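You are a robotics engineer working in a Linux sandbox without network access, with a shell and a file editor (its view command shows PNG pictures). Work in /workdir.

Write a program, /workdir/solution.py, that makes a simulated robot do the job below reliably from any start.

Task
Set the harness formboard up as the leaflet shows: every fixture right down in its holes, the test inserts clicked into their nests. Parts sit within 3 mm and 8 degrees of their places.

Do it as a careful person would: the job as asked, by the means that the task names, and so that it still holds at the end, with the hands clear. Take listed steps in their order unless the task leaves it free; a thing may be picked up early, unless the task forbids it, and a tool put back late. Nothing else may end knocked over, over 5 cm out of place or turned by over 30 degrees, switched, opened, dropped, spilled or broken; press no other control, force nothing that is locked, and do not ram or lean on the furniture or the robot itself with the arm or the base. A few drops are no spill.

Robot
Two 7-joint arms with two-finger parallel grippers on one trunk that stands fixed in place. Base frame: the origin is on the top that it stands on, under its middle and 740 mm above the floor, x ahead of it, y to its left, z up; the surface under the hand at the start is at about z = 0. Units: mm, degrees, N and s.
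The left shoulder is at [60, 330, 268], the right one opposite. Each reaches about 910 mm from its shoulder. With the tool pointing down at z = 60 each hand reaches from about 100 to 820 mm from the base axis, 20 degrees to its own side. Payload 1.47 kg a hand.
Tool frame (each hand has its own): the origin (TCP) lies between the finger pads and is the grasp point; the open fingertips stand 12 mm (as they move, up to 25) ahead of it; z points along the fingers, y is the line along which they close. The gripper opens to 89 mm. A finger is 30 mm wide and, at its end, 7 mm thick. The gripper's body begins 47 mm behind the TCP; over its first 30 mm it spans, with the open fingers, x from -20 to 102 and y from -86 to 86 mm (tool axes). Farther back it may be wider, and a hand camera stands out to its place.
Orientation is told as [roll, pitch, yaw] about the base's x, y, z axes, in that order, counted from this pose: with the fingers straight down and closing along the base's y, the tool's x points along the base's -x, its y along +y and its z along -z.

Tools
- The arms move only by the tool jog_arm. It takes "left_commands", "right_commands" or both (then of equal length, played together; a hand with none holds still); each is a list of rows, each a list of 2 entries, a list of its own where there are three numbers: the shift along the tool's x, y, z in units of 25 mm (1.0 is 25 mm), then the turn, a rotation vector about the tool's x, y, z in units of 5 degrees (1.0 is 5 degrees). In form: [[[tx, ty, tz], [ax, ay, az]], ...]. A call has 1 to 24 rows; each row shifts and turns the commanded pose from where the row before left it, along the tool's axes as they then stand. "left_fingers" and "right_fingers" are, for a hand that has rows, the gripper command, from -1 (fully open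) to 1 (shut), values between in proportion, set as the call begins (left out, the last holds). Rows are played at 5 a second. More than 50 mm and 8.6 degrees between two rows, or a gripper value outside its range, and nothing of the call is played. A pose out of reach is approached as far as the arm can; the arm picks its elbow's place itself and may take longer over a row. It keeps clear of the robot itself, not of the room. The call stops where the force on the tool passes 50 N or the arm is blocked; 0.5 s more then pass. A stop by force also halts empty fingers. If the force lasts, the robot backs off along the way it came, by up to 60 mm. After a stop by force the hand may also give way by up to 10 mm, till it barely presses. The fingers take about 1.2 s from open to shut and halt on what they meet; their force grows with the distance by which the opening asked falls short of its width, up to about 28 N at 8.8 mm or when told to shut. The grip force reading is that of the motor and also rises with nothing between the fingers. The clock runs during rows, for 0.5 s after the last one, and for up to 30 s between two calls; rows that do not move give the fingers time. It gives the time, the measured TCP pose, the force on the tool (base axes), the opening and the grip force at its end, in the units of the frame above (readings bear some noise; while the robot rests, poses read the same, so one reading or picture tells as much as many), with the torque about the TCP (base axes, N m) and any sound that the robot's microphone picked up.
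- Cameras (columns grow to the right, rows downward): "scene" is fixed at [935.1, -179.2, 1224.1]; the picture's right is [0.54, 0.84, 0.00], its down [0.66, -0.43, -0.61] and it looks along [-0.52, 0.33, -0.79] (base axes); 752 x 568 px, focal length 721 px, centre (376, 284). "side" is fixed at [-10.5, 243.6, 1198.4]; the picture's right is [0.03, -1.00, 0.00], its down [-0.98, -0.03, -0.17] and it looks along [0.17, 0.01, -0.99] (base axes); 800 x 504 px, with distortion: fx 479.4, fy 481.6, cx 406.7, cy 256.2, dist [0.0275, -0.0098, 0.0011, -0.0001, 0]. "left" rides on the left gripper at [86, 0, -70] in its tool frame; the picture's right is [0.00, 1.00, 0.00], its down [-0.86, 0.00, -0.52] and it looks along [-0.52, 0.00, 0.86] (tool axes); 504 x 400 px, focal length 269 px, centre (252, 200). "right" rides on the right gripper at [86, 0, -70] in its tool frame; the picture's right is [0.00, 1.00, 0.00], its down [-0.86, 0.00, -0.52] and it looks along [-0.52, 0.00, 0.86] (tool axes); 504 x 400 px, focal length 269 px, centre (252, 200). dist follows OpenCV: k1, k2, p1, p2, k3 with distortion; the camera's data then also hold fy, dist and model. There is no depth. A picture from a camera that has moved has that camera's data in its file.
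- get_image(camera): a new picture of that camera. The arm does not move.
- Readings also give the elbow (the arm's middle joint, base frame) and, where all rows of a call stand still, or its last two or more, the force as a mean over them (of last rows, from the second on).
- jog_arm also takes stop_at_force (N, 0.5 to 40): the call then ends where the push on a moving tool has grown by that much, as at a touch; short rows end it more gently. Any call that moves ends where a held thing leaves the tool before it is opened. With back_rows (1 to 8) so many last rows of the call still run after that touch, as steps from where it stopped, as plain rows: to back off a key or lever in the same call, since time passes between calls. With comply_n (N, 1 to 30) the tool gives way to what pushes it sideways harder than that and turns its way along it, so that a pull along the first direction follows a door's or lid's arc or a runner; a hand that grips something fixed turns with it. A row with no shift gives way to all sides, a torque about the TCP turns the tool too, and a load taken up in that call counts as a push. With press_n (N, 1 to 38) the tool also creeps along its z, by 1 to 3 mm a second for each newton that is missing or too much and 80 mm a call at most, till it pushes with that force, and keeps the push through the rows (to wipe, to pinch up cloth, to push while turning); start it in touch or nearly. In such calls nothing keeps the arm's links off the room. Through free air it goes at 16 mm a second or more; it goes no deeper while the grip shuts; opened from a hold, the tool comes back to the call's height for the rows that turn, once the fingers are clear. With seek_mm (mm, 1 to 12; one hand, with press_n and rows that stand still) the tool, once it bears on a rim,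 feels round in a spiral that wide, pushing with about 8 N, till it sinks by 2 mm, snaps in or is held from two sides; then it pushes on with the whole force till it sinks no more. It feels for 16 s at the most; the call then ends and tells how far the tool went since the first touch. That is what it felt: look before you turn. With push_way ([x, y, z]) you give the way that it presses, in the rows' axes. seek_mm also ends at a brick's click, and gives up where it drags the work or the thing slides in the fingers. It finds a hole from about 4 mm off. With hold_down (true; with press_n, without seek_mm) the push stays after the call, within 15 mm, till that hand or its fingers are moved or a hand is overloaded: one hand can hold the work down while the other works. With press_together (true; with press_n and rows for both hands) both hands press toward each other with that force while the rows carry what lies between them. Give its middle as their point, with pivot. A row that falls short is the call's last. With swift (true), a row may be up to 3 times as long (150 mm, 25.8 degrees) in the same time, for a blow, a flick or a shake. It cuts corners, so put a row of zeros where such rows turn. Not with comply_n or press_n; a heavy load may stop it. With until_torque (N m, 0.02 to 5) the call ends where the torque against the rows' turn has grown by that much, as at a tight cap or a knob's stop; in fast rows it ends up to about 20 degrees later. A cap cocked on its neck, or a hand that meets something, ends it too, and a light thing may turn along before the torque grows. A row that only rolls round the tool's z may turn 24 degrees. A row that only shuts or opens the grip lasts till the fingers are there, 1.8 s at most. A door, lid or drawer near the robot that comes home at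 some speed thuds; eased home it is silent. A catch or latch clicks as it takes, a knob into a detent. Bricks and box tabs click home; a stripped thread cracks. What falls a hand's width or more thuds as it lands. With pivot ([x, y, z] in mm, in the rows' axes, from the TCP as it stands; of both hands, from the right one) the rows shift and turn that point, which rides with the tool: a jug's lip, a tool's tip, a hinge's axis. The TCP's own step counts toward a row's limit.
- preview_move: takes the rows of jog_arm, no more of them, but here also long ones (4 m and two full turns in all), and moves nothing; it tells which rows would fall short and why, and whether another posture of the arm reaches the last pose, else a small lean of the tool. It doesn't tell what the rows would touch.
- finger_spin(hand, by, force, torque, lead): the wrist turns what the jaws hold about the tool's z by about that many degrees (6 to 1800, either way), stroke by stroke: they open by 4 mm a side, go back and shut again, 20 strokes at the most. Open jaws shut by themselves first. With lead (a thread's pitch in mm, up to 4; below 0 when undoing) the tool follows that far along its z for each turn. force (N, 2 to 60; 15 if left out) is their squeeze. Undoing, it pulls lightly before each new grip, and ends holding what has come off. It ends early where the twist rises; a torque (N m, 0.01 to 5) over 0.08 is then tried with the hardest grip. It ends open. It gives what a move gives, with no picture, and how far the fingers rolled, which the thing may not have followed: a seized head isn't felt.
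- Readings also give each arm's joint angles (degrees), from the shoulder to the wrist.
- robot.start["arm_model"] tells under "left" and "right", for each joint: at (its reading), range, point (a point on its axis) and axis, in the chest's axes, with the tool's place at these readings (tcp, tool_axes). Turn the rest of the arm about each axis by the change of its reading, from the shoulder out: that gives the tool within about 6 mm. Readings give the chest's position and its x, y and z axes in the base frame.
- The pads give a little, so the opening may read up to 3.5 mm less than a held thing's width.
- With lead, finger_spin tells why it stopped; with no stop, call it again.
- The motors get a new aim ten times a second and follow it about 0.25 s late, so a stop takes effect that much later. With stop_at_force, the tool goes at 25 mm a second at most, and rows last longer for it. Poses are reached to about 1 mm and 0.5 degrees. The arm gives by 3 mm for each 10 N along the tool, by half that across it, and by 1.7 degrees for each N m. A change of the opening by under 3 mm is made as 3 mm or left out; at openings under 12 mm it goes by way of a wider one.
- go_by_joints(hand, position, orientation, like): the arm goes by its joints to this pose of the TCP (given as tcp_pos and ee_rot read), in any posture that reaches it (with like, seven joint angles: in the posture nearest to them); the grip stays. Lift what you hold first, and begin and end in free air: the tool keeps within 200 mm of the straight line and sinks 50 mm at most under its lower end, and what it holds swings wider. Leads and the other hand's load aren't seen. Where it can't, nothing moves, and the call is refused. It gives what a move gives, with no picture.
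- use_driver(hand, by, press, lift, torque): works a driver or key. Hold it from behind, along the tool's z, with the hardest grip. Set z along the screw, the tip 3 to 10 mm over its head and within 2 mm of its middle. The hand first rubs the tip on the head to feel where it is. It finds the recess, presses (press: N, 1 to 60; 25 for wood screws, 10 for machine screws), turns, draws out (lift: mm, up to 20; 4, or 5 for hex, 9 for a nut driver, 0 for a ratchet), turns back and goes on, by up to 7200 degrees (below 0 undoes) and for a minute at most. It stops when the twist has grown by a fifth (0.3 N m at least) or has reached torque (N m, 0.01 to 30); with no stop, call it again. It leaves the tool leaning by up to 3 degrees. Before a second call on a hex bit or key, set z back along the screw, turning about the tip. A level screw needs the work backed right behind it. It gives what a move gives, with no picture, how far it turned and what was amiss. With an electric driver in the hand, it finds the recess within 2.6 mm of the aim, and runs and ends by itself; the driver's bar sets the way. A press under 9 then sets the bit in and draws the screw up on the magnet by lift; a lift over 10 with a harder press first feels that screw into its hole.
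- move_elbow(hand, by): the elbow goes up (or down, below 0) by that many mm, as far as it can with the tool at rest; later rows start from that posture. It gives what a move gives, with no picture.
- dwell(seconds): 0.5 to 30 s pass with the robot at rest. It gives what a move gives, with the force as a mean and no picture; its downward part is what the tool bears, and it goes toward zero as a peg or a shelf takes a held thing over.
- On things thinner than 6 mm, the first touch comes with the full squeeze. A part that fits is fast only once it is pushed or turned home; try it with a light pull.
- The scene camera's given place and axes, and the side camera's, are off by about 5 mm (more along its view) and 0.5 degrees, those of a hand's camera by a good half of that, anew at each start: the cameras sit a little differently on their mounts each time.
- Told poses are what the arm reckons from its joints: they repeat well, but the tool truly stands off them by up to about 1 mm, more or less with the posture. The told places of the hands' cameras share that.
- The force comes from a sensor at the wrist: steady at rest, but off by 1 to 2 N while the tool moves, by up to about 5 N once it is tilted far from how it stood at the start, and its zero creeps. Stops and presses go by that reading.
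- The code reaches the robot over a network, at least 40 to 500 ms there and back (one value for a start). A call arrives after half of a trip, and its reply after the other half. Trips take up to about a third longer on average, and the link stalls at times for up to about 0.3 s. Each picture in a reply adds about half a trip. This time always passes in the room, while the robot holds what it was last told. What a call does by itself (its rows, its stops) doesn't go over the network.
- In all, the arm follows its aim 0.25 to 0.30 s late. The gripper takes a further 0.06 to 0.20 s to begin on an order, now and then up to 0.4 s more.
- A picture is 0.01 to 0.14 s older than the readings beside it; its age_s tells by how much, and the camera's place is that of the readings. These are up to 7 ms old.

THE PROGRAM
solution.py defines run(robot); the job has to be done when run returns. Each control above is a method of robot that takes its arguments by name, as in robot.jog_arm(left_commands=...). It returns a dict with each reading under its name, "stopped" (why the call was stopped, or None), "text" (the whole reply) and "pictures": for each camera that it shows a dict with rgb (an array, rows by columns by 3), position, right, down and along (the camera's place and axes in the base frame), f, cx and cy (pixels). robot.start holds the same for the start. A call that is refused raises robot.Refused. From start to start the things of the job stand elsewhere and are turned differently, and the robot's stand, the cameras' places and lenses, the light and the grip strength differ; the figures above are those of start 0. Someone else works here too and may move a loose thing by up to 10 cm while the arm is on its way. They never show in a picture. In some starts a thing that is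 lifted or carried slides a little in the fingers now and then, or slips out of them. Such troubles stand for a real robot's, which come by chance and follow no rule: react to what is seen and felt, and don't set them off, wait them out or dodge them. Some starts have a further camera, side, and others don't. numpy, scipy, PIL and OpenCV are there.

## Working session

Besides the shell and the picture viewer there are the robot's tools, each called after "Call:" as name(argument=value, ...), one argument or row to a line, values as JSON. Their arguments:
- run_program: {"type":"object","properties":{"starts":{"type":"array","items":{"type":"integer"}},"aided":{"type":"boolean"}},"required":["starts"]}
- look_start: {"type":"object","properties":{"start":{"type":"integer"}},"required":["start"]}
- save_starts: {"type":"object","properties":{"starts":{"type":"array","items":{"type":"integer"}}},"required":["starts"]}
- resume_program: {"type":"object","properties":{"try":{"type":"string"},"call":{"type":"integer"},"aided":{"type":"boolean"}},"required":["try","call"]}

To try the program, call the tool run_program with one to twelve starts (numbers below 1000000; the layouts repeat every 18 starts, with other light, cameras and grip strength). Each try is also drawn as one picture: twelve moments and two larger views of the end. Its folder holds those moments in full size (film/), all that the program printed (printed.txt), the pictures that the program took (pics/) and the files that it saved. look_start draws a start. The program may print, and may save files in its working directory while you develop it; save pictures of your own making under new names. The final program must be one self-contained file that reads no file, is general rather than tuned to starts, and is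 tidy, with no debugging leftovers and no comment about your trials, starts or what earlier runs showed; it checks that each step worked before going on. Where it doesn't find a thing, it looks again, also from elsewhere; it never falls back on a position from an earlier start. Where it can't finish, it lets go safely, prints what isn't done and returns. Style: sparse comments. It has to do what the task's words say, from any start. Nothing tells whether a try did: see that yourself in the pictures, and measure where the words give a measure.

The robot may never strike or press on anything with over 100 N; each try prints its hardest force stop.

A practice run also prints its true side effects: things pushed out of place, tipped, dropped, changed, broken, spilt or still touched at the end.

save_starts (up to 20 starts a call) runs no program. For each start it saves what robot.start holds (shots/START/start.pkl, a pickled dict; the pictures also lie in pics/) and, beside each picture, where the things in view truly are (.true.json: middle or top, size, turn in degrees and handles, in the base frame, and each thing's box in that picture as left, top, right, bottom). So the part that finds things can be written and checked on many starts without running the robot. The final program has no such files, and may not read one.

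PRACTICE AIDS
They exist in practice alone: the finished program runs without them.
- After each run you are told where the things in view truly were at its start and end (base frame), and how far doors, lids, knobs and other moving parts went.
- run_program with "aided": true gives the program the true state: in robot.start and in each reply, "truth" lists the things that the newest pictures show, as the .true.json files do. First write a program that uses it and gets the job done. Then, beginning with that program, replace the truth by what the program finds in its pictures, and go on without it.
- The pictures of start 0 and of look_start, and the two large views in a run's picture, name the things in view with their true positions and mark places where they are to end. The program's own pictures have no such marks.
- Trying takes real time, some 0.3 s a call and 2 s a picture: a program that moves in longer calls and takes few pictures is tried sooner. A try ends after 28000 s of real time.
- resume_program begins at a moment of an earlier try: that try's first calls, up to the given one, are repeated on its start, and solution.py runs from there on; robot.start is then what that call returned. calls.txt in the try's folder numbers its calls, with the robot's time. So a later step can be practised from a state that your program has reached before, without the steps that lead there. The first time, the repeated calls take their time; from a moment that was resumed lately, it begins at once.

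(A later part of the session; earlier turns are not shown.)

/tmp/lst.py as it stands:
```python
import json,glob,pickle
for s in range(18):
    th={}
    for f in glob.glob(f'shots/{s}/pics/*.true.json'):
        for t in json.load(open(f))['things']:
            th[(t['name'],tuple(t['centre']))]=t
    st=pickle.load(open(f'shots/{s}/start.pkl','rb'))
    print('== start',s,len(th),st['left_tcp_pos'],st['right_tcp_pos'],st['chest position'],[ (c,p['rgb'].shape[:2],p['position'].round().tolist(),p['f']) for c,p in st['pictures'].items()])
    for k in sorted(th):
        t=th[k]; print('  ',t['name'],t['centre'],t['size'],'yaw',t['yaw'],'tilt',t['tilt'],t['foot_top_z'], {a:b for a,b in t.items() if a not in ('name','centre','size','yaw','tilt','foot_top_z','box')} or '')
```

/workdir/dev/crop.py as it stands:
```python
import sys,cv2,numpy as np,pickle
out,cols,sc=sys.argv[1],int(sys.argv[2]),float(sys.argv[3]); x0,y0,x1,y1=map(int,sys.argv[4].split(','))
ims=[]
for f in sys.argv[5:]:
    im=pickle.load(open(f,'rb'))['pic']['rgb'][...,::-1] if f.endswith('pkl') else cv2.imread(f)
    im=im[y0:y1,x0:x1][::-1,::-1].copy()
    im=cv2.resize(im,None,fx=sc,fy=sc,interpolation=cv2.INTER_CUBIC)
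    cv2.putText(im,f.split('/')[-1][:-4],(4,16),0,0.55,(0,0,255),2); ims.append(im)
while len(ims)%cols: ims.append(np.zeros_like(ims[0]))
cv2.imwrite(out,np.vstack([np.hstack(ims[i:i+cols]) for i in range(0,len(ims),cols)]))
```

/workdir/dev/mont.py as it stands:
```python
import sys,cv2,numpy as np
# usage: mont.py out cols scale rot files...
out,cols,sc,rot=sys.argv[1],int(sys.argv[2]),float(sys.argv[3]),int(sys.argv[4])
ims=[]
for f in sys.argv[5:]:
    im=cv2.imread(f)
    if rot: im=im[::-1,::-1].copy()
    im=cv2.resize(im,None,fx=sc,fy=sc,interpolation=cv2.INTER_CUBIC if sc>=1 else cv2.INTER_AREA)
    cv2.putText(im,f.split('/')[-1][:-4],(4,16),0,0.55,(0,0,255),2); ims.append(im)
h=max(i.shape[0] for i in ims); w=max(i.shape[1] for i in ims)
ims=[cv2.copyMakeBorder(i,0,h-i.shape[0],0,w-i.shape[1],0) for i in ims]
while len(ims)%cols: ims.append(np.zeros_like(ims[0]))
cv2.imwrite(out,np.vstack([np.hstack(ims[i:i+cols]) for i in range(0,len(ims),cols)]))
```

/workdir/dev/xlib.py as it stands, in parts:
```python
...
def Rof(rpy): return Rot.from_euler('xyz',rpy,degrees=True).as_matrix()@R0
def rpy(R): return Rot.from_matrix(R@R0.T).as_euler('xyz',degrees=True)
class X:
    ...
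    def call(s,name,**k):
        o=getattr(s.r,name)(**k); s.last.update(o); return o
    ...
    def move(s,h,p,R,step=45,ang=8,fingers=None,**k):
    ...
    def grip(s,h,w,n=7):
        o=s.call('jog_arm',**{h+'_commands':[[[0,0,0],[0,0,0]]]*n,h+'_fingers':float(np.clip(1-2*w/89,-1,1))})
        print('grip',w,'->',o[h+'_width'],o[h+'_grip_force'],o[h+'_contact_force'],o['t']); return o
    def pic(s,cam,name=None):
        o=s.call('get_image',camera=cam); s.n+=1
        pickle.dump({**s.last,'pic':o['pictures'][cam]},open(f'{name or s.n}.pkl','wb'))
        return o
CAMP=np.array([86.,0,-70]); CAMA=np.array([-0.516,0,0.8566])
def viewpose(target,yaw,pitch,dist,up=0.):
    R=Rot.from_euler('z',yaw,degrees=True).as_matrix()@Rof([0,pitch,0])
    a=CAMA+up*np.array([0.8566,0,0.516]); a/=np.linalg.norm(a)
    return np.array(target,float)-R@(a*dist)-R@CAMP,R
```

View /workdir/dev/v/a.png

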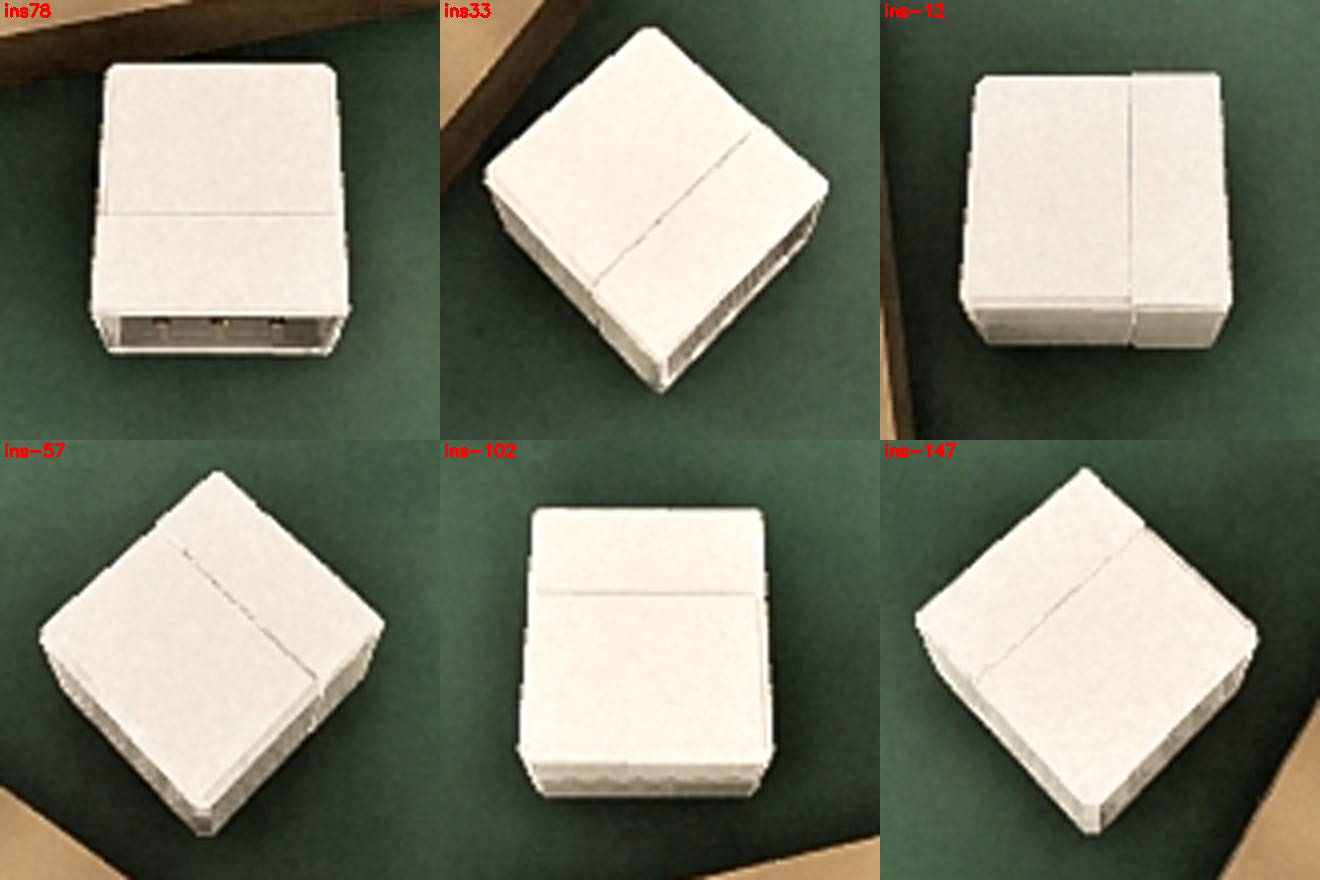

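View /workdir/dev/v/b.png

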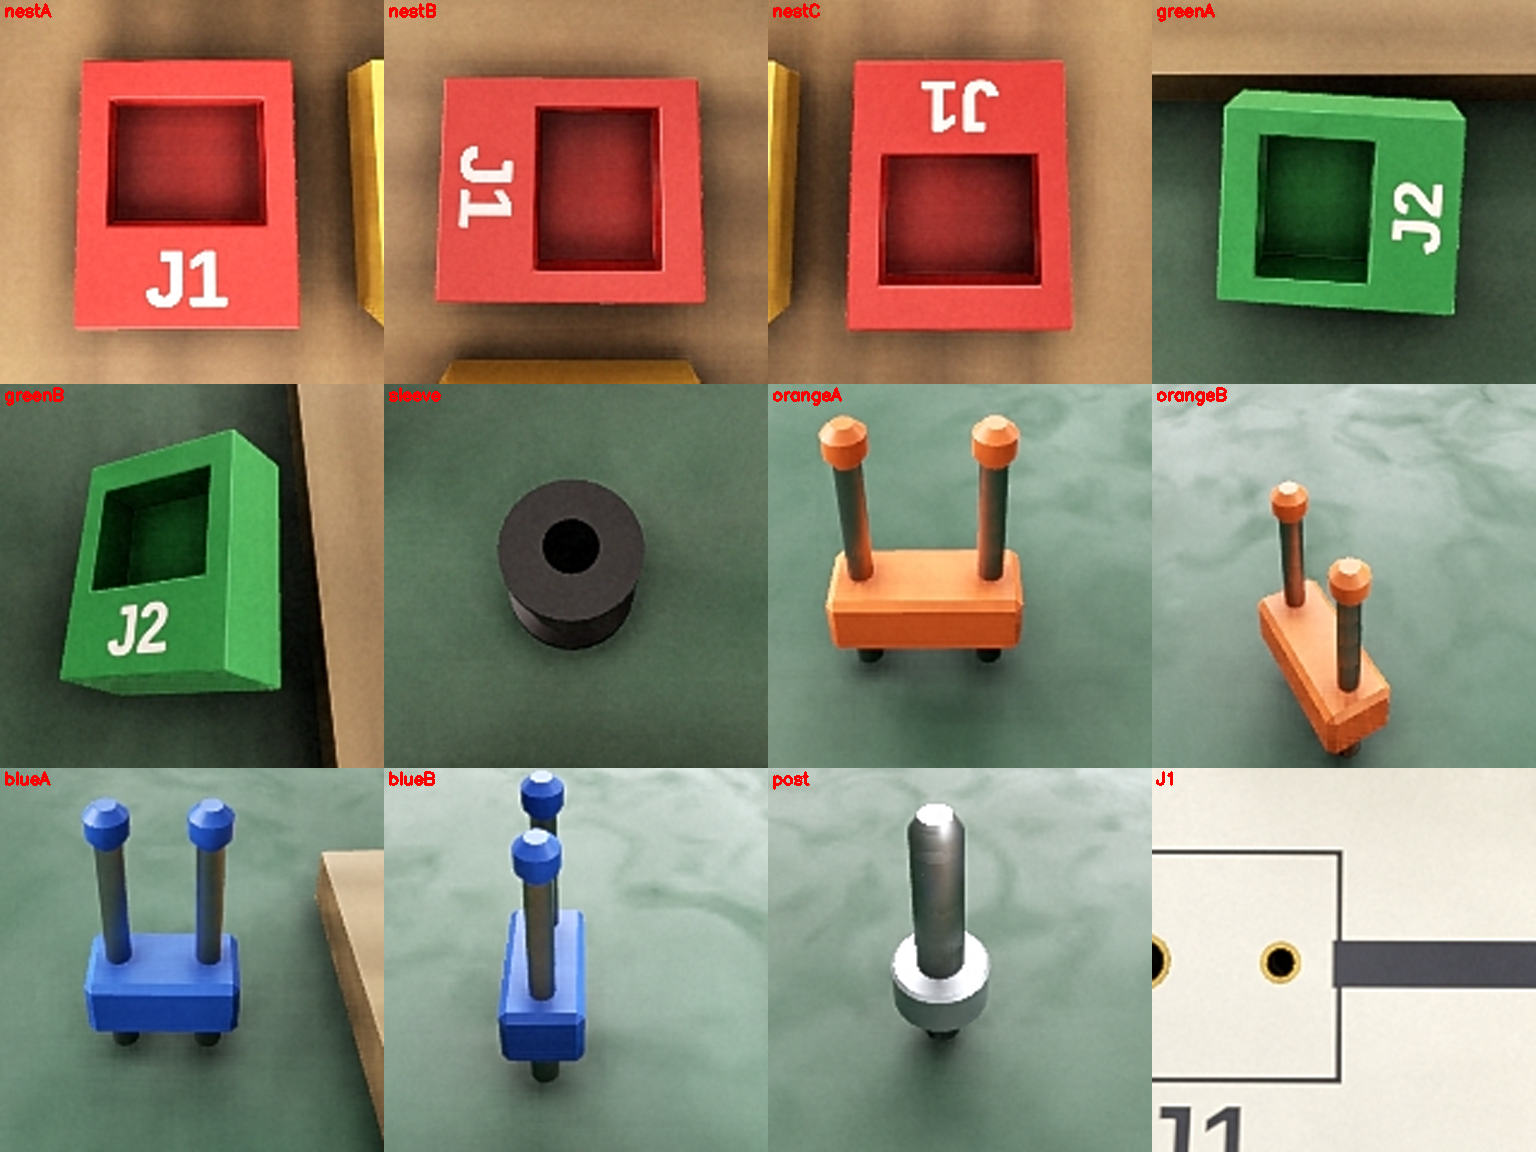

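```bash
cd /workdir
cp /tmp/lst.py dev/lst.py
cat >> dev/xlib.py <<'E'
def lookpose(eye,target,upvec):
    a=np.array(target,float)-eye; a/=np.linalg.norm(a)
    d=np.array(upvec,float); d-=a*(a@d); d/=np.linalg.norm(d)   # picture's down (finger side)
    r=np.cross(d,a)
    C=np.c_[r,d,a]; Ct=np.c_[[0,1,0],[-0.8566,0,-0.516],CAMA]
    R=C@Ct.T
    return np.array(eye,float)-R@CAMP,R
E
cat > dev/x1.py <<'E'
def run(robot):
    x=X(robot)
    def J(h): print('   q',x.last[h+'_joint angles'],x.last[h+'_elbow'])
    x.move('left',[300,600,300],[0,0,0]); J('left')
    k=0
    for t,yaw,pitch,dist in [((270,225,20),0,30,330),((270,120,20),0,30,200),((270,60,20),45,20,200),((270,60,20),-60,10,200),((270,100,20),90,20,200),((270,200,20),135,20,220),((270,200,20),60,0,220)]:
        p,R=viewpose(t,yaw,pitch,dist,0.2); x.move('right',p,R); J('right'); x.pic('right',f'bR{k}'); k+=1
    x.move('right',[300,-150,250],[0,0,0]); J('right')
    k=0
    for t,yaw,pitch,dist in [((270,330,20),0,30,250),((270,380,20),60,20,200),((270,380,20),-60,10,200),((270,300,20),-90,20,200),((270,250,20),-135,20,220),((270,120,20),-30,20,200)]:
        p,R=viewpose(t,yaw,pitch,dist,0.2); x.move('left',p,R); J('left'); x.pic('left',f'bL{k}'); k+=1
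    x.move('left',[300,330,250],[0,0,0]); J('left')
    # gripper seen by the other hand
    x.move('right',[330,-60,200],[0,0,0])
    p,R=lookpose([330,230,300],[330,-60,230],[0,0,1]); 
    o=x.call('go_by_joints',hand='left',position=p.tolist(),orientation=rpy(R).tolist()); print(o['text']); J('left')
    x.pic('left','gSide')
    x.grip('right',30); x.pic('left','gSide30')
    x.move('right',[330,-60,200],[0,0,-90]); x.pic('left','gBack30'); x.grip('right',89); x.pic('left','gBack89')
    x.move('right',[330,-60,200],[0,0,90]); x.pic('left','gFront89'); x.grip('right',0); x.pic('left','gFront0'); x.grip('right',50); x.pic('left','gFront50')
    # red nest
    x.grip('right',66)
    x.move('right',[300,-75,120],[0,0,0]); x.move('right',[300,-75,48],[0,0,0],stop_at_force=10)
    x.pic('right','nestPre'); x.grip('right',0); x.pic('right','nestHeld')
    x.move('right',[300,-75,80],[0,0,0],step=5)
    x.move('right',[330,40,270],[0,0,0]); x.pic('right','nestUp')
    p,R=lookpose([330,170,260],[330,40,270],[0,0,1]); x.move('left',p+[0,40,0],R); x.pic('left','nestU0')
    x.move('right',[330,40,270],[0,0,-90]);  x.pic('left','nestU1')
    x.move('right',[330,40,270],[0,-50,90]);  x.pic('left','nestU2')
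E
cat dev/xlib.py dev/x1.py > solution.py
```

```text
(no output)
```

Call:
run_program(
  starts=[0],
)

```text
start 0: the program ran to its end; ended at 99 s after 59 calls; force stops 0; side effects: none; picture: runs/005_start0/film.png
truly, at the start (base frame, mm): orange routing fork middle [17.0, 569.0, 32.0], turned 115.0 degrees; orange routing fork middle [513.0, 686.0, 32.0], turned 14.0 degrees; blue routing fork middle [345.0, 742.0, 32.0], turned 178.0 degrees; blue routing fork middle [522.0, 528.0, 32.0], turned 164.0 degrees; blue routing fork middle [112.0, 655.0, 32.0], turned -179.0 degrees; blue routing fork middle [231.0, 788.0, 32.0], turned -168.0 degrees; corner post middle [367.0, 510.0, 29.0], turned 129.0 degrees; corner sleeve middle [431.0, -59.0, 13.0], turned 53.0 degrees; corner post middle [132.0, 768.0, 29.0], turned 127.0 degrees; corner sleeve middle [252.0, -152.0, 29.0], turned -58.0 degrees; red connector nest middle [300.0, -75.0, 20.0], turned -90.0 degrees; green connector nest middle [132.0, -127.0, 15.0], turned 86.0 degrees; yellow connector nest middle [245.0, -75.0, 20.0], turned -90.0 degrees; test insert middle [345.0, -227.0, 11.0], turned 78.0 degrees; test insert middle [143.0, -229.0, 11.0], turned -178.0 degrees; test insert middle [213.0, -249.0, 11.0], turned -123.0 degrees
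truly, at the end (base frame, mm): orange routing fork middle [17.0, 569.0, 32.0], turned 115.0 degrees; orange routing fork middle [513.0, 686.0, 32.0], turned 14.0 degrees; blue routing fork middle [345.0, 742.0, 32.0], turned 178.0 degrees; blue routing fork middle [522.0, 528.0, 32.0], turned 164.0 degrees; blue routing fork middle [112.0, 655.0, 32.0], turned -179.0 degrees; blue routing fork middle [231.0, 788.0, 32.0], turned -168.0 degrees; corner post middle [367.0, 510.0, 29.0], turned 129.0 degrees; corner sleeve middle [431.0, -59.0, 13.0], turned 53.0 degrees; corner post middle [132.0, 768.0, 29.0], turned 127.0 degrees; corner sleeve middle [252.0, -152.0, 29.0], turned -58.0 degrees; red connector nest middle [300.0, -75.0, 20.0], turned -90.0 degrees; green connector nest middle [132.0, -127.0, 15.0], turned 86.0 degrees; yellow connector nest middle [245.0, -75.0, 20.0], turned -90.0 degrees; test insert middle [345.0, -227.0, 11.0], turned 78.0 degrees; test insert middle [143.0, -229.0, 11.0], turned -178.0 degrees; test insert middle [213.0, -249.0, 11.0], turned -123.0 degrees
 [320.   91.1 124.8] -> [320.3, 91.6, 125.5] [-0.1, 20.2, -29.9] F [-0.8, -0.4, 0.0] w 88.8 t 48.5 None []
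   q [-58.5, -55.5, 85.0, 126.8, 48.3, 91.0, 149.3] [-19.8, 99.1, 437.9]
move left [300. 330. 250.] -> [298.6, 330.8, 249.6] [-0.2, -0.5, -0.2] F [0.0, 0.0, 0.1] w 88.8 t 51.1 None []
   q [-55.3, -66.1, 36.2, 150.1, 33.1, 90.6, 141.7] [-56.9, 106.1, 426.1]
move right [330. -60. 200.] -> [330.0, -60.0, 200.2] [0.2, 0.2, 0.2] F [-0.2, 0.1, -0.3] w 88.8 t 52.7 None []
t: 55.0
left_tcp_pos: [330.4, 118.7, 311.9]
left_ee_rot: [0.2, -45.4, -90.4]
left_contact_force: [0.3, 0.3, 1.5]
left_wrist_torque: [0.14, 0.05, -0.03]
left_width: 88.8
left_grip_force: 0.0
left_joint angles: [5.6, -40.6, 4.5, 148.5, 51.0, 71.8, 82.1]
left_elbow: [-90.9, 341.1, 525.0]
right_tcp_pos: [330.0, -60.3, 200.3]
right_ee_rot: [0.3, 0.2, 0.2]
right_contact_force: [-0.2, 0.2, -0.3]
right_wrist_torque: [-0.04, -0.03, 0.0]
right_width: 88.8
right_grip_force: 0.0
right_joint angles: [-26.9, 99.7, 123.9, 129.2, -75.0, 121.9, -76.5]
right_elbow: [342.1, -423.9, 247.1]
chest position: [-0.1, -0.3, 267.9]
chest axes: [[1.0, -0.0001, 0.0], [0.0001, 1.0, 0.0], [0.0, 0.0, 1.0]]
   q [5.6, -40.6, 4.5, 148.5, 51.0, 71.8, 82.1] [-90.9, 341.1, 525.0]
grip 30 -> 29.9 0.1 [-0.3, 0.2, -0.2] 58.7
move right [330. -60. 200.] -> [330.0, -59.8, 200.5] [0.2, -0.2, -89.8] F [-0.2, 0.1, -0.3] w 29.9 t 62.5 None []
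grip 89 -> 88.8 0.1 [0.1, 0.1, -0.2] 66.0
move right [330. -60. 200.] -> [330.5, -60.7, 199.7] [0.0, 0.0, 90.0] F [-0.2, -0.1, -0.3] w 88.8 t 72.0 None []
grip 0 -> 0.0 21.3 [-0.4, 0.1, -0.5] 75.9
grip 50 -> 49.9 0.0 [-0.5, 0.2, -0.4] 79.5
grip 66 -> 66.0 0.1 [-0.5, 0.3, 0.0] 82.6
move right [300. -75. 120.] -> [317.2, -67.1, 165.6] [0.3, -0.1, 51.0] F [-0.2, -0.1, 0.0] w 66.0 t 84.9 None []
move right [300. -75.  48.] -> [317.8, -67.6, 163.7] [0.7, 0.0, 50.5] F [-0.2, 0.1, -0.2] w 66.0 t 86.0 None []
grip 0 -> 0.0 20.9 [-0.1, 0.0, -0.1] 89.7
move right [300. -75.  80.] -> [319.1, -68.4, 161.7] [1.2, 0.0, 49.5] F [-0.2, -0.1, -0.2] w 0.0 t 91.3 None []
move right [330.  40. 270.] -> [320.3, -67.9, 163.7] [1.7, 0.1, 49.0] F [-0.1, -0.1, -0.4] w 0.0 t 92.3 None []
move left [330.  108.8 305.4] -> [329.7, 109.4, 305.6] [0.4, -63.2, -90.4] F [1.0, 0.5, 2.2] w 88.8 t 94.3 None []
move right [330.  40. 270.] -> [321.9, -67.8, 163.5] [1.7, 0.1, 48.5] F [-0.1, 0.2, -0.3] w 0.0 t 95.9 None []
move right [330.  40. 270.] -> [330.0, 39.0, 271.0] [-0.2, -50.2, 90.1] F [-1.0, -0.2, -0.6] w 0.0 t 98.8 None []
```

```bash
cd /workdir; cut -c1-200 runs/005_start0/printed.txt
```

```text
move left [300. 600. 300.] -> [299.1, 600.5, 299.9] [0.0, 0.0, 0.0] F [0.0, 0.2, 0.3] w 88.8 t 2.4 None []
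   q [-60.3, -23.4, 9.8, 127.6, 4.0, 75.4, 127.7] [34.0, 266.0, 557.2]
move right [368.2 225.  241.1] -> [378.3, 205.1, 244.4] [-0.1, 26.0, -0.2] F [0.0, 1.1, 0.1] w 88.8 t 4.5 None []
   q [47.1, 58.8, 14.3, 26.5, 9.8, 110.1, -121.4] [239.0, -118.0, 376.1]
move right [345.1 120.  113.2] -> [345.8, 119.7, 113.1] [0.5, 30.1, 0.4] F [-0.7, 0.8, -0.3] w 88.8 t 6.8 None []
   q [36.1, 35.2, 15.6, 89.6, 14.5, 76.3, -135.8] [221.9, -194.9, 477.9]
move right [310.8 100.8 124.8] -> [310.3, 100.5, 125.0] [0.0, 20.3, 45.0] F [-0.1, 0.9, -0.1] w 88.8 t 9.4 None []
   q [40.1, 28.8, 21.5, 95.9, -4.8, 76.8, -162.2] [188.0, -197.1, 501.2]
move right [289.3  26.5 133.2] -> [289.5, 27.1, 133.7] [0.2, 9.9, -60.2] F [-0.1, 0.2, -0.2] w 88.8 t 13.5 None []
   q [37.5, -3.4, 16.4, 138.8, 15.1, 41.2, -77.0] [77.0, -298.0, 564.0]
move right [270.  157.7 124.8] -> [268.6, 157.4, 123.7] [0.2, 20.2, 90.3] F [0.1, 0.7, -0.1] w 88.8 t 19.5 None []
   q [28.4, 50.4, 61.3, 84.7, -43.4, 92.1, -175.5] [250.9, -175.1, 435.1]
move right [229.1 240.9 144.8] -> [254.8, 183.3, 131.0] [-0.3, 19.9, 104.4] F [0.0, 0.8, -0.3] w 88.8 t 21.7 None []
   q [31.2, 91.1, 110.3, 78.3, -94.1, 129.5, -175.4] [285.1, -136.0, 281.0]
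move right [275.8 210.1 157.1] -> [276.8, 209.8, 156.9] [0.0, -0.1, 59.7] F [-0.1, 0.0, -0.2] w 88.8 t 25.3 None []
   q [21.1, 97.2, 117.7, 89.9, -98.3, 117.4, -132.5] [317.0, -180.9, 255.0]
move right [ 300. -150.  250.] -> [300.8, -149.6, 250.3] [-0.2, -0.1, 0.1] F [0.1, 0.0, -0.1] w 88.8 t 28.4 None []
   q [-36.5, 99.8, 136.0, 135.4, -60.6, 128.5, -75.0] [319.0, -475.9, 255.0]
move left [353.9 330.  162.4] -> [353.9, 330.3, 162.4] [0.0, 29.9, -0.1] F [-1.0, -0.9, 0.4] w 88.8 t 30.9 None []
   q [-57.4, -6.8, 56.2, 131.7, 4.2, 82.1, 175.3] [94.0, 301.0, 562.1]
move left [298.9 430.  124.8] -> [300.1, 429.9, 125.0] [0.3, 20.0, 60.2] F [-0.2, -0.2, 0.7] w 88.8 t 34.7 None []
   q [-97.5, -40.6, 63.7, 149.0, 40.4, 79.8, 175.6] [128.9, 165.0, 506.0]
move left [289.3 346.5 133.2] -> [288.9, 346.0, 133.6] [0.3, 9.9, -60.1] F [-0.5, -0.1, 0.0] w 88.8 t 39.3 None []
   q [-43.2, -56.0, 48.9, 164.7, 32.1, 66.7, 93.4] [-75.9, 148.2, 459.9]
move left [270.  242.3 124.8] -> [270.8, 241.6, 125.0] [-0.3, 19.9, -90.1] F [-0.4, -0.2, -0.4] w 88.8 t 41.6 None []
   q [-22.6, -59.9, 62.4, 161.4, 33.7, 69.5, 92.5] [-145.0, 193.9, 436.1]
move left [229.1 209.1 144.8] -> [228.7, 208.7, 144.3] [0.1, 19.9, -134.8] F [0.1, 0.9, -0.1] w 88.8 t 44.2 None []
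   q [10.5, -72.3, 50.9, 171.3, 30.3, 69.4, 67.9] [-212.1, 339.0, 388.0]
move left [320.   91.1 124.8] -> [320.3, 91.6, 125.5] [-0.1, 20.2, -29.9] F [-0.8, -0.4, 0.0] w 88.8 t 48.5 None []
   q [-58.5, -55.5, 85.0, 126.8, 48.3, 91.0, 149.3] [-19.8, 99.1, 437.9]
move left [300. 330. 250.] -> [298.6, 330.8, 249.6] [-0.2, -0.5, -0.2] F [0.0, 0.0, 0.1] w 88.8 t 51.1 None []
   q [-55.3, -66.1, 36.2, 150.1, 33.1, 90.6, 141.7] [-56.9, 106.1, 426.1]
move right [330. -60. 200.] -> [330.0, -60.0, 200.2] [0.2, 0.2, 0.2] F [-0.2, 0.1, -0.3] w 88.8 t 52.7 None []
t: 55.0
left_tcp_pos: [330.4, 118.7, 311.9]
left_ee_rot: [0.2, -45.4, -90.4]
left_contact_force: [0.3, 0.3, 1.5]
left_wrist_torque: [0.14, 0.05, -0.03]
left_width: 88.8
left_grip_force: 0.0
left_joint angles: [5.6, -40.6, 4.5, 148.5, 51.0, 71.8, 82.1]
left_elbow: [-90.9, 341.1, 525.0]
right_tcp_pos: [330.0, -60.3, 200.3]
right_ee_rot: [0.3, 0.2, 0.2]
right_contact_force: [-0.2, 0.2, -0.3]
right_wrist_torque: [-0.04, -0.03, 0.0]
right_width: 88.8
right_grip_force: 0.0
right_joint angles: [-26.9, 99.7, 123.9, 129.2, -75.0, 121.9, -76.5]
right_elbow: [342.1, -423.9, 247.1]
chest position: [-0.1, -0.3, 267.9]
chest axes: [[1.0, -0.0001, 0.0], [0.0001, 1.0, 0.0], [0.0, 0.0, 1.0]]
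   q [5.6, -40.6, 4.5, 148.5, 51.0, 71.8, 82.1] [-90.9, 341.1, 525.0]
grip 30 -> 29.9 0.1 [-0.3, 0.2, -0.2] 58.7
move right [330. -60. 200.] -> [330.0, -59.8, 200.5] [0.2, -0.2, -89.8] F [-0.2, 0.1, -0.3] w 29.9 t 62.5 None []
grip 89 -> 88.8 0.1 [0.1, 0.1, -0.2] 66.0
move right [330. -60. 200.] -> [330.5, -60.7, 199.7] [0.0, 0.0, 90.0] F [-0.2, -0.1, -0.3] w 88.8 t 72.0 None []
grip 0 -> 0.0 21.3 [-0.4, 0.1, -0.5] 75.9
grip 50 -> 49.9 0.0 [-0.5, 0.2, -0.4] 79.5
grip 66 -> 66.0 0.1 [-0.5, 0.3, 0.0] 82.6
move right [300. -75. 120.] -> [317.2, -67.1, 165.6] [0.3, -0.1, 51.0] F [-0.2, -0.1, 0.0] w 66.0 t 84.9 None []
move right [300. -75.  48.] -> [317.8, -67.6, 163.7] [0.7, 0.0, 50.5] F [-0.2, 0.1, -0.2] w 66.0 t 86.0 None []
grip 0 -> 0.0 20.9 [-0.1, 0.0, -0.1] 89.7
move right [300. -75.  80.] -> [319.1, -68.4, 161.7] [1.2, 0.0, 49.5] F [-0.2, -0.1, -0.2] w 0.0 t 91.3 None []
move right [330.  40. 270.] -> [320.3, -67.9, 163.7] [1.7, 0.1, 49.0] F [-0.1, -0.1, -0.4] w 0.0 t 92.3 None []
move left [330.  108.8 305.4] -> [329.7, 109.4, 305.6] [0.4, -63.2, -90.4] F [1.0, 0.5, 2.2] w 88.8 t 94.3 None []
move right [330.  40. 270.] -> [321.9, -67.8, 163.5] [1.7, 0.1, 48.5] F [-0.1, 0.2, -0.3] w 0.0 t 95.9 None []
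move right [330.  40. 270.] -> [330.0, 39.0, 271.0] [-0.2, -50.2, 90.1] F [-1.0, -0.2, -0.6] w 0.0 t 98.8 None []
```

```bash
cd /workdir; cat > /tmp/g.py <<'E'
import pickle,cv2,numpy as np,sys
sys.path.insert(0,'dev'); from xlib import *
ims=[]
for n in ['gSide','gSide30','gBack30','gBack89','gFront89','gFront0']:
    d=pickle.load(open(f'runs/005_start0/{n}.pkl','rb')); c=d['pic']
    p=np.array(d['right_tcp_pos']);R=Rof(d['right_ee_rot'])
    # rectify onto the tool plane facing the camera
    side='Side' in n
    S=2.2; u=np.arange(-120,120,1/S); z=np.arange(-190,35,1/S); U,Z=np.meshgrid(u,z)
    P=np.stack([U,0*U,Z] if side else [0*U,U,Z],-1)@R.T+p-c['position']
    mx=c['f']*(P@c['right'])/(P@c['along'])+c['cx']-.5; my=c['f']*(P@c['down'])/(P@c['along'])+c['cy']-.5
    im=cv2.remap(c['rgb'][...,::-1].copy(),mx.astype('f4'),my.astype('f4'),cv2.INTER_CUBIC)
    im=(255*(im/255.)**0.7).astype('u1')
    for a in range(-120,121,20):
        X=int((a+120)*S); cv2.line(im,(X,0),(X,8),(0,0,255),1); cv2.putText(im,str(a),(X-10,20),0,0.35,(0,0,255),1)
        for b in range(-180,40,20): cv2.circle(im,(X,int((b+190)*S)),1,(0,0,255),-1)
    for b in range(-180,40,20): cv2.putText(im,str(b),(0,int((b+190)*S)+4),0,0.35,(0,0,255),1)
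    print(n,((c['position']-p)@R).round())
    ims.append(im)
cv2.imwrite('dev/v/a.png',np.vstack([np.hstack(ims[:3]),np.hstack(ims[3:])]))
E
python3 /tmp/g.py
```

```text
gSide [ -2. 290. -98.]
gSide30 [ -0. 290. -98.]
gBack30 [ 289.    3. -100.]
gBack89 [ 289.    1. -100.]
gFront89 [-290.   -1. -100.]
gFront0 [-291.   -2.  -99.]
```

View /workdir/dev/v/a.png

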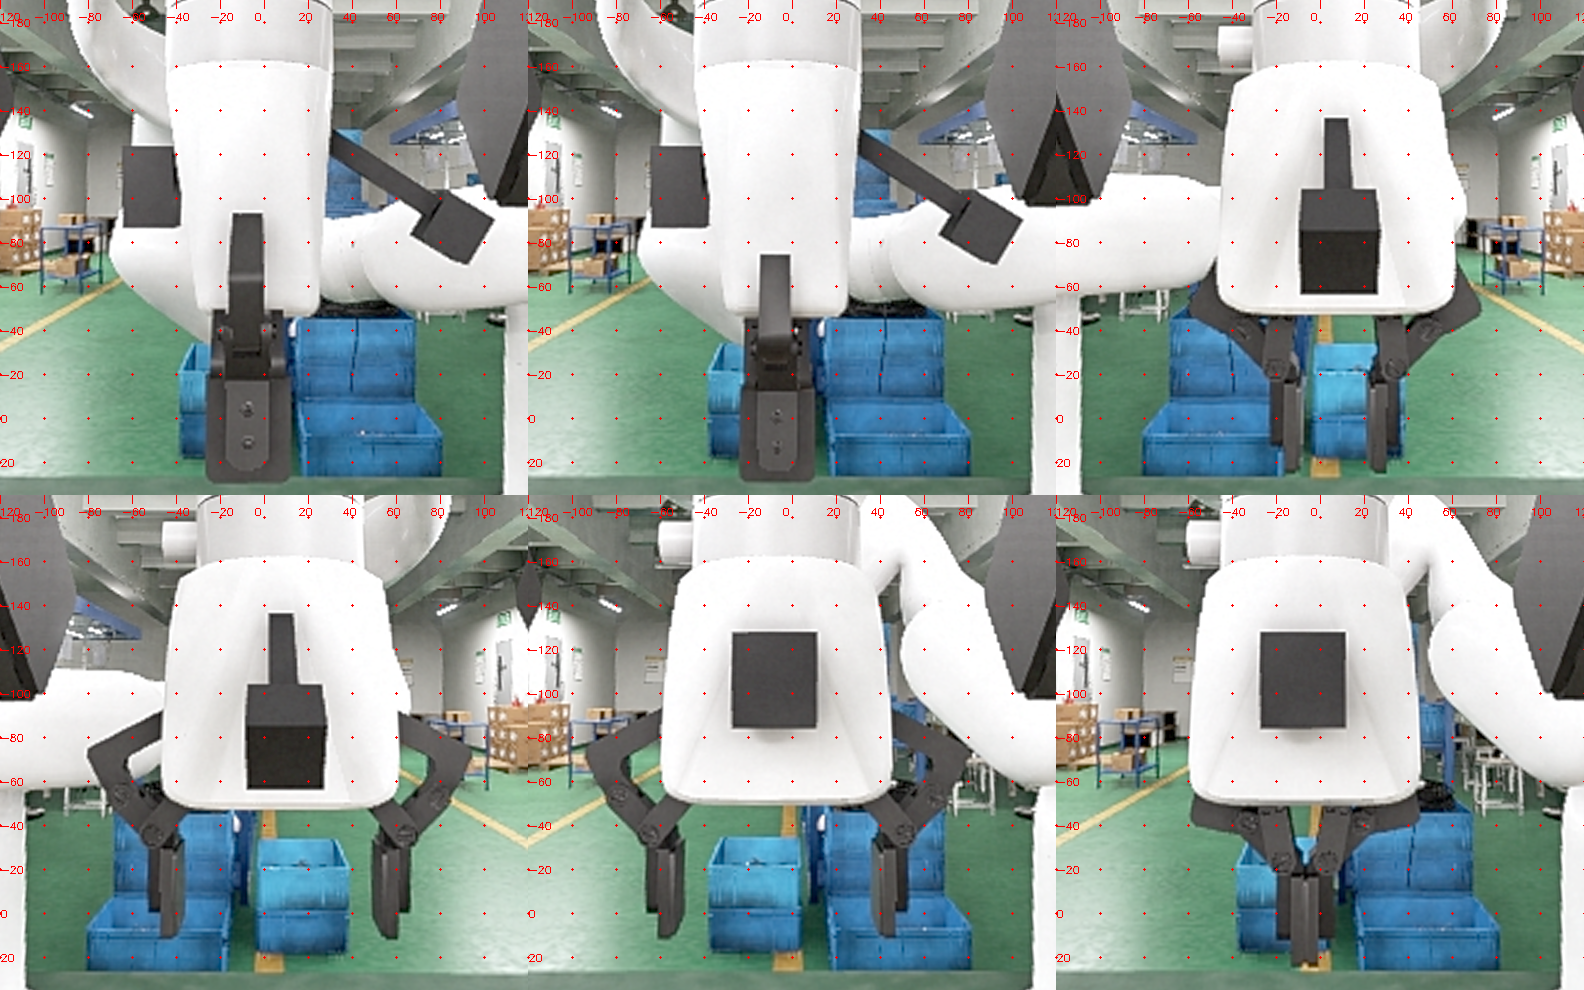

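```bash
cd /workdir; cat > /tmp/ba.py <<'E'
import pickle,cv2,numpy as np,sys,glob
from scipy.optimize import least_squares
from scipy import ndimage as ni
sys.path.insert(0,'dev'); from xlib import *
def blobs(rgb):
    g=rgb.astype('f4').mean(2); bg=cv2.medianBlur(rgb,31).astype('f4').mean(2)
    m=(g<0.4*bg)&(bg>140); lab,n=ni.label(m); out=[]
    for i,s in enumerate(ni.find_objects(lab)):
        mm=lab[s]==i+1; a=mm.sum()
        if a<6 or a>400 or a<0.6*mm.size or max(mm.shape)>2*min(mm.shape): continue
        y0,y1,x0,x1=s[0].start-2,s[0].stop+2,s[1].start-2,s[1].stop+2
        if y0<0 or x0<0 or y1>400 or x1>504: continue
        r=rgb[y0:y1,x0:x1,0].astype(float); b=np.median(bg[y0:y1,x0:x1])
        w=np.clip((0.7*b-r)/(0.4*b),0,1); Y,Xx=np.mgrid[y0:y1,x0:x1]
        out.append([(w*Xx).sum()/w.sum()+.5,(w*Y).sum()/w.sum()+.5,w.sum()])
    return np.array(out)
V=[]
for f in sorted(glob.glob('runs/005_start0/b[LR]*.pkl')):
    c=pickle.load(open(f,'rb'))['pic']; C=np.c_[c['right'],c['down'],c['along']]
    b=blobs(c['rgb']); d=np.c_[(b[:,:2]-[c['cx'],c['cy']])/c['f'],np.ones(len(b))]@C.T
    P=c['position']+d*((22-c['position'][2])/d[:,2])[:,None]
    V.append((f[-6]=='R',c['position'],C,b,P))
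H=[(0,205),(0,179),(12.5,120),(-12.5,120),(12.5,55),(-12.5,55)]
for s in (1,-1): H+=[(s*42,-34),(s*28,-45),(s*53,-96),(s*83,-143),(s*65,-143),(s*74,-192),(s*74,-218)]
H=np.array(H,float)
allP=np.vstack([v[4][:,:2] for v in V])
best=max(((np.sum(np.linalg.norm(allP[:,None]-(H+[x,y])[None],axis=2).min(1)<6),x,y) for x in range(240,320,2) for y in range(190,260,2)));print(best)
H+=best[1:]
obs=[]
for k,v in enumerate(V):
    D=np.linalg.norm(v[4][:,None,:2]-H[None],axis=2)
    for i in range(len(D)):
        if D[i].min()<9: obs.append((k,D[i].argmin(),v[3][i]))
print(len(obs),np.bincount([o[1] for o in obs]))
def res(x,free):
    Hh=np.c_[x[:40].reshape(-1,2),np.full(20,x[40])]; r=[]
    for k,j,u in obs:
        a,p,C=V[k][:3]; e=x[41+9*a:50+9*a]; pv=x[59+3*k:62+3*k]
        q=Rot.from_rotvec(e[3:6],degrees=True).apply((Hh[j]-p-pv)@C-e[:3])
        r+=list(269.1*(1+e[6]/100)*q[:2]/q[2]+[252,200]+e[7:9]-u[:2])
    return np.r_[np.array(r)/0.15,x[59:]/0.4,x[[47,48,49,56,57,58]]/free]
for free in (1e-3,10):
    s=least_squares(res,np.r_[H.ravel(),22,np.zeros(18+3*len(V))],args=(free,),loss='soft_l1'); x=s.x
    print('rms',np.median(abs(s.fun[:2*len(obs)]))*0.15*1.5,'z',x[40],'\nL',x[41:50].round(2),'\nR',x[50:59].round(2)); 
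    Hh=x[:40].reshape(-1,2); print(Hh.mean(0)); print((Hh-[Hh[:,0].mean(),0]).round(2).tolist()); print(x[59:].reshape(-1,3).round(2).tolist())
pickle.dump((x,V),open('/tmp/ba.pkl','wb'))
for j in range(20):
    ds=[2*np.sqrt(u[2]/np.pi*(((np.r_[Hh[j],x[40]]-V[k][1])@V[k][2])[2]**3)/269.1**2/(V[k][1][2]-x[40])) for k,jj,u in obs if jj==j]; print(round(np.median(ds),2),end=' ')
E
python3 /tmp/ba.py
```

```text
(np.int64(84), 274, 254)
121 [0 1 3 4 4 7 8 6 8 8 8 7 4 8 8 8 7 8 7 7]
rms 0.07874828648206746 z 28.22469443165817 
L [-6.59 -4.58 -0.44  0.05 -0.18 -0.44 -0.   -0.    0.  ] 
R [-0.43 -0.79  1.28 -0.06  0.15 -0.46 -0.   -0.   -0.  ]
[276.08244626 203.12193534]
[[20.67, 455.31], [0.31, 436.0], [13.03, 374.99], [-13.0, 375.13], [12.72, 309.9], [-13.36, 310.07], [41.69, 220.1], [27.5, 209.01], [52.81, 157.41], [82.55, 109.15], [64.62, 109.25], [73.3, 60.12], [73.11, 33.1], [-43.56, 220.61], [-29.4, 209.31], [-55.4, 158.05], [-85.79, 110.21], [-67.63, 109.96], [-77.02, 60.88], [-77.15, 33.87]]
[[-0.28, -0.07, 0.19], [-0.01, -0.24, -0.16], [-0.0, 0.0, 0.0], [-0.18, -0.02, -0.28], [-0.54, -0.04, -0.16], [6.25, 1.05, 21.17], [0.41, 0.34, 0.29], [0.05, 0.01, -0.18], [-0.26, -0.13, -0.1], [-0.06, 0.03, -0.04], [-0.06, -0.06, -0.11], [0.01, 0.0, 0.11], [0.48, -0.17, 0.02]]
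rms 0.09032331728126586 z 28.171564304906358 
L [-10.32  -6.97   7.02  -0.04  -0.3   -0.51  -3.54  -4.52  -3.35] 
R [-0.32 -0.88  1.5  -0.08  0.16 -0.45 -0.14  0.11 -0.21]
[276.88963801 202.8505588 ]
[[36.54, 449.81], [-0.54, 436.09], [12.06, 374.97], [-13.87, 375.11], [11.84, 310.05], [-14.14, 310.23], [40.9, 220.13], [26.71, 209.04], [52.02, 157.41], [81.78, 109.13], [63.83, 109.23], [72.53, 60.06], [72.34, 33.02], [-44.4, 220.64], [-30.23, 209.33], [-56.27, 158.05], [-86.68, 110.18], [-68.5, 109.93], [-77.89, 60.81], [-78.02, 33.78]]
[[-0.26, -0.62, -0.2], [-0.18, -0.03, -0.02], [0.0, -0.0, 0.0], [0.1, 0.01, 0.05], [-0.76, 0.2, -0.26], [6.07, 0.62, 21.31], [0.37, 0.42, 0.15], [0.07, -0.01, -0.17], [-0.27, -0.19, -0.08], [-0.08, -0.02, -0.01], [-0.08, -0.09, -0.1], [-0.02, -0.01, 0.13], [0.45, -0.15, 0.04]]
nan 4.74 6.23 6.31 6.28 6.31 6.27 6.29 8.32 6.48 6.52 5.51 8.45 6.46 6.48 8.57 6.56 6.55 5.53 8.29 
numpy/_core/fromnumeric.py:3860: RuntimeWarning: Mean of empty slice.
  return _methods._mean(a, axis=axis, dtype=dtype,
numpy/_core/_methods.py:144: RuntimeWarning: invalid value encountered in scalar divide
  ret = ret.dtype.type(ret / rcount)
```

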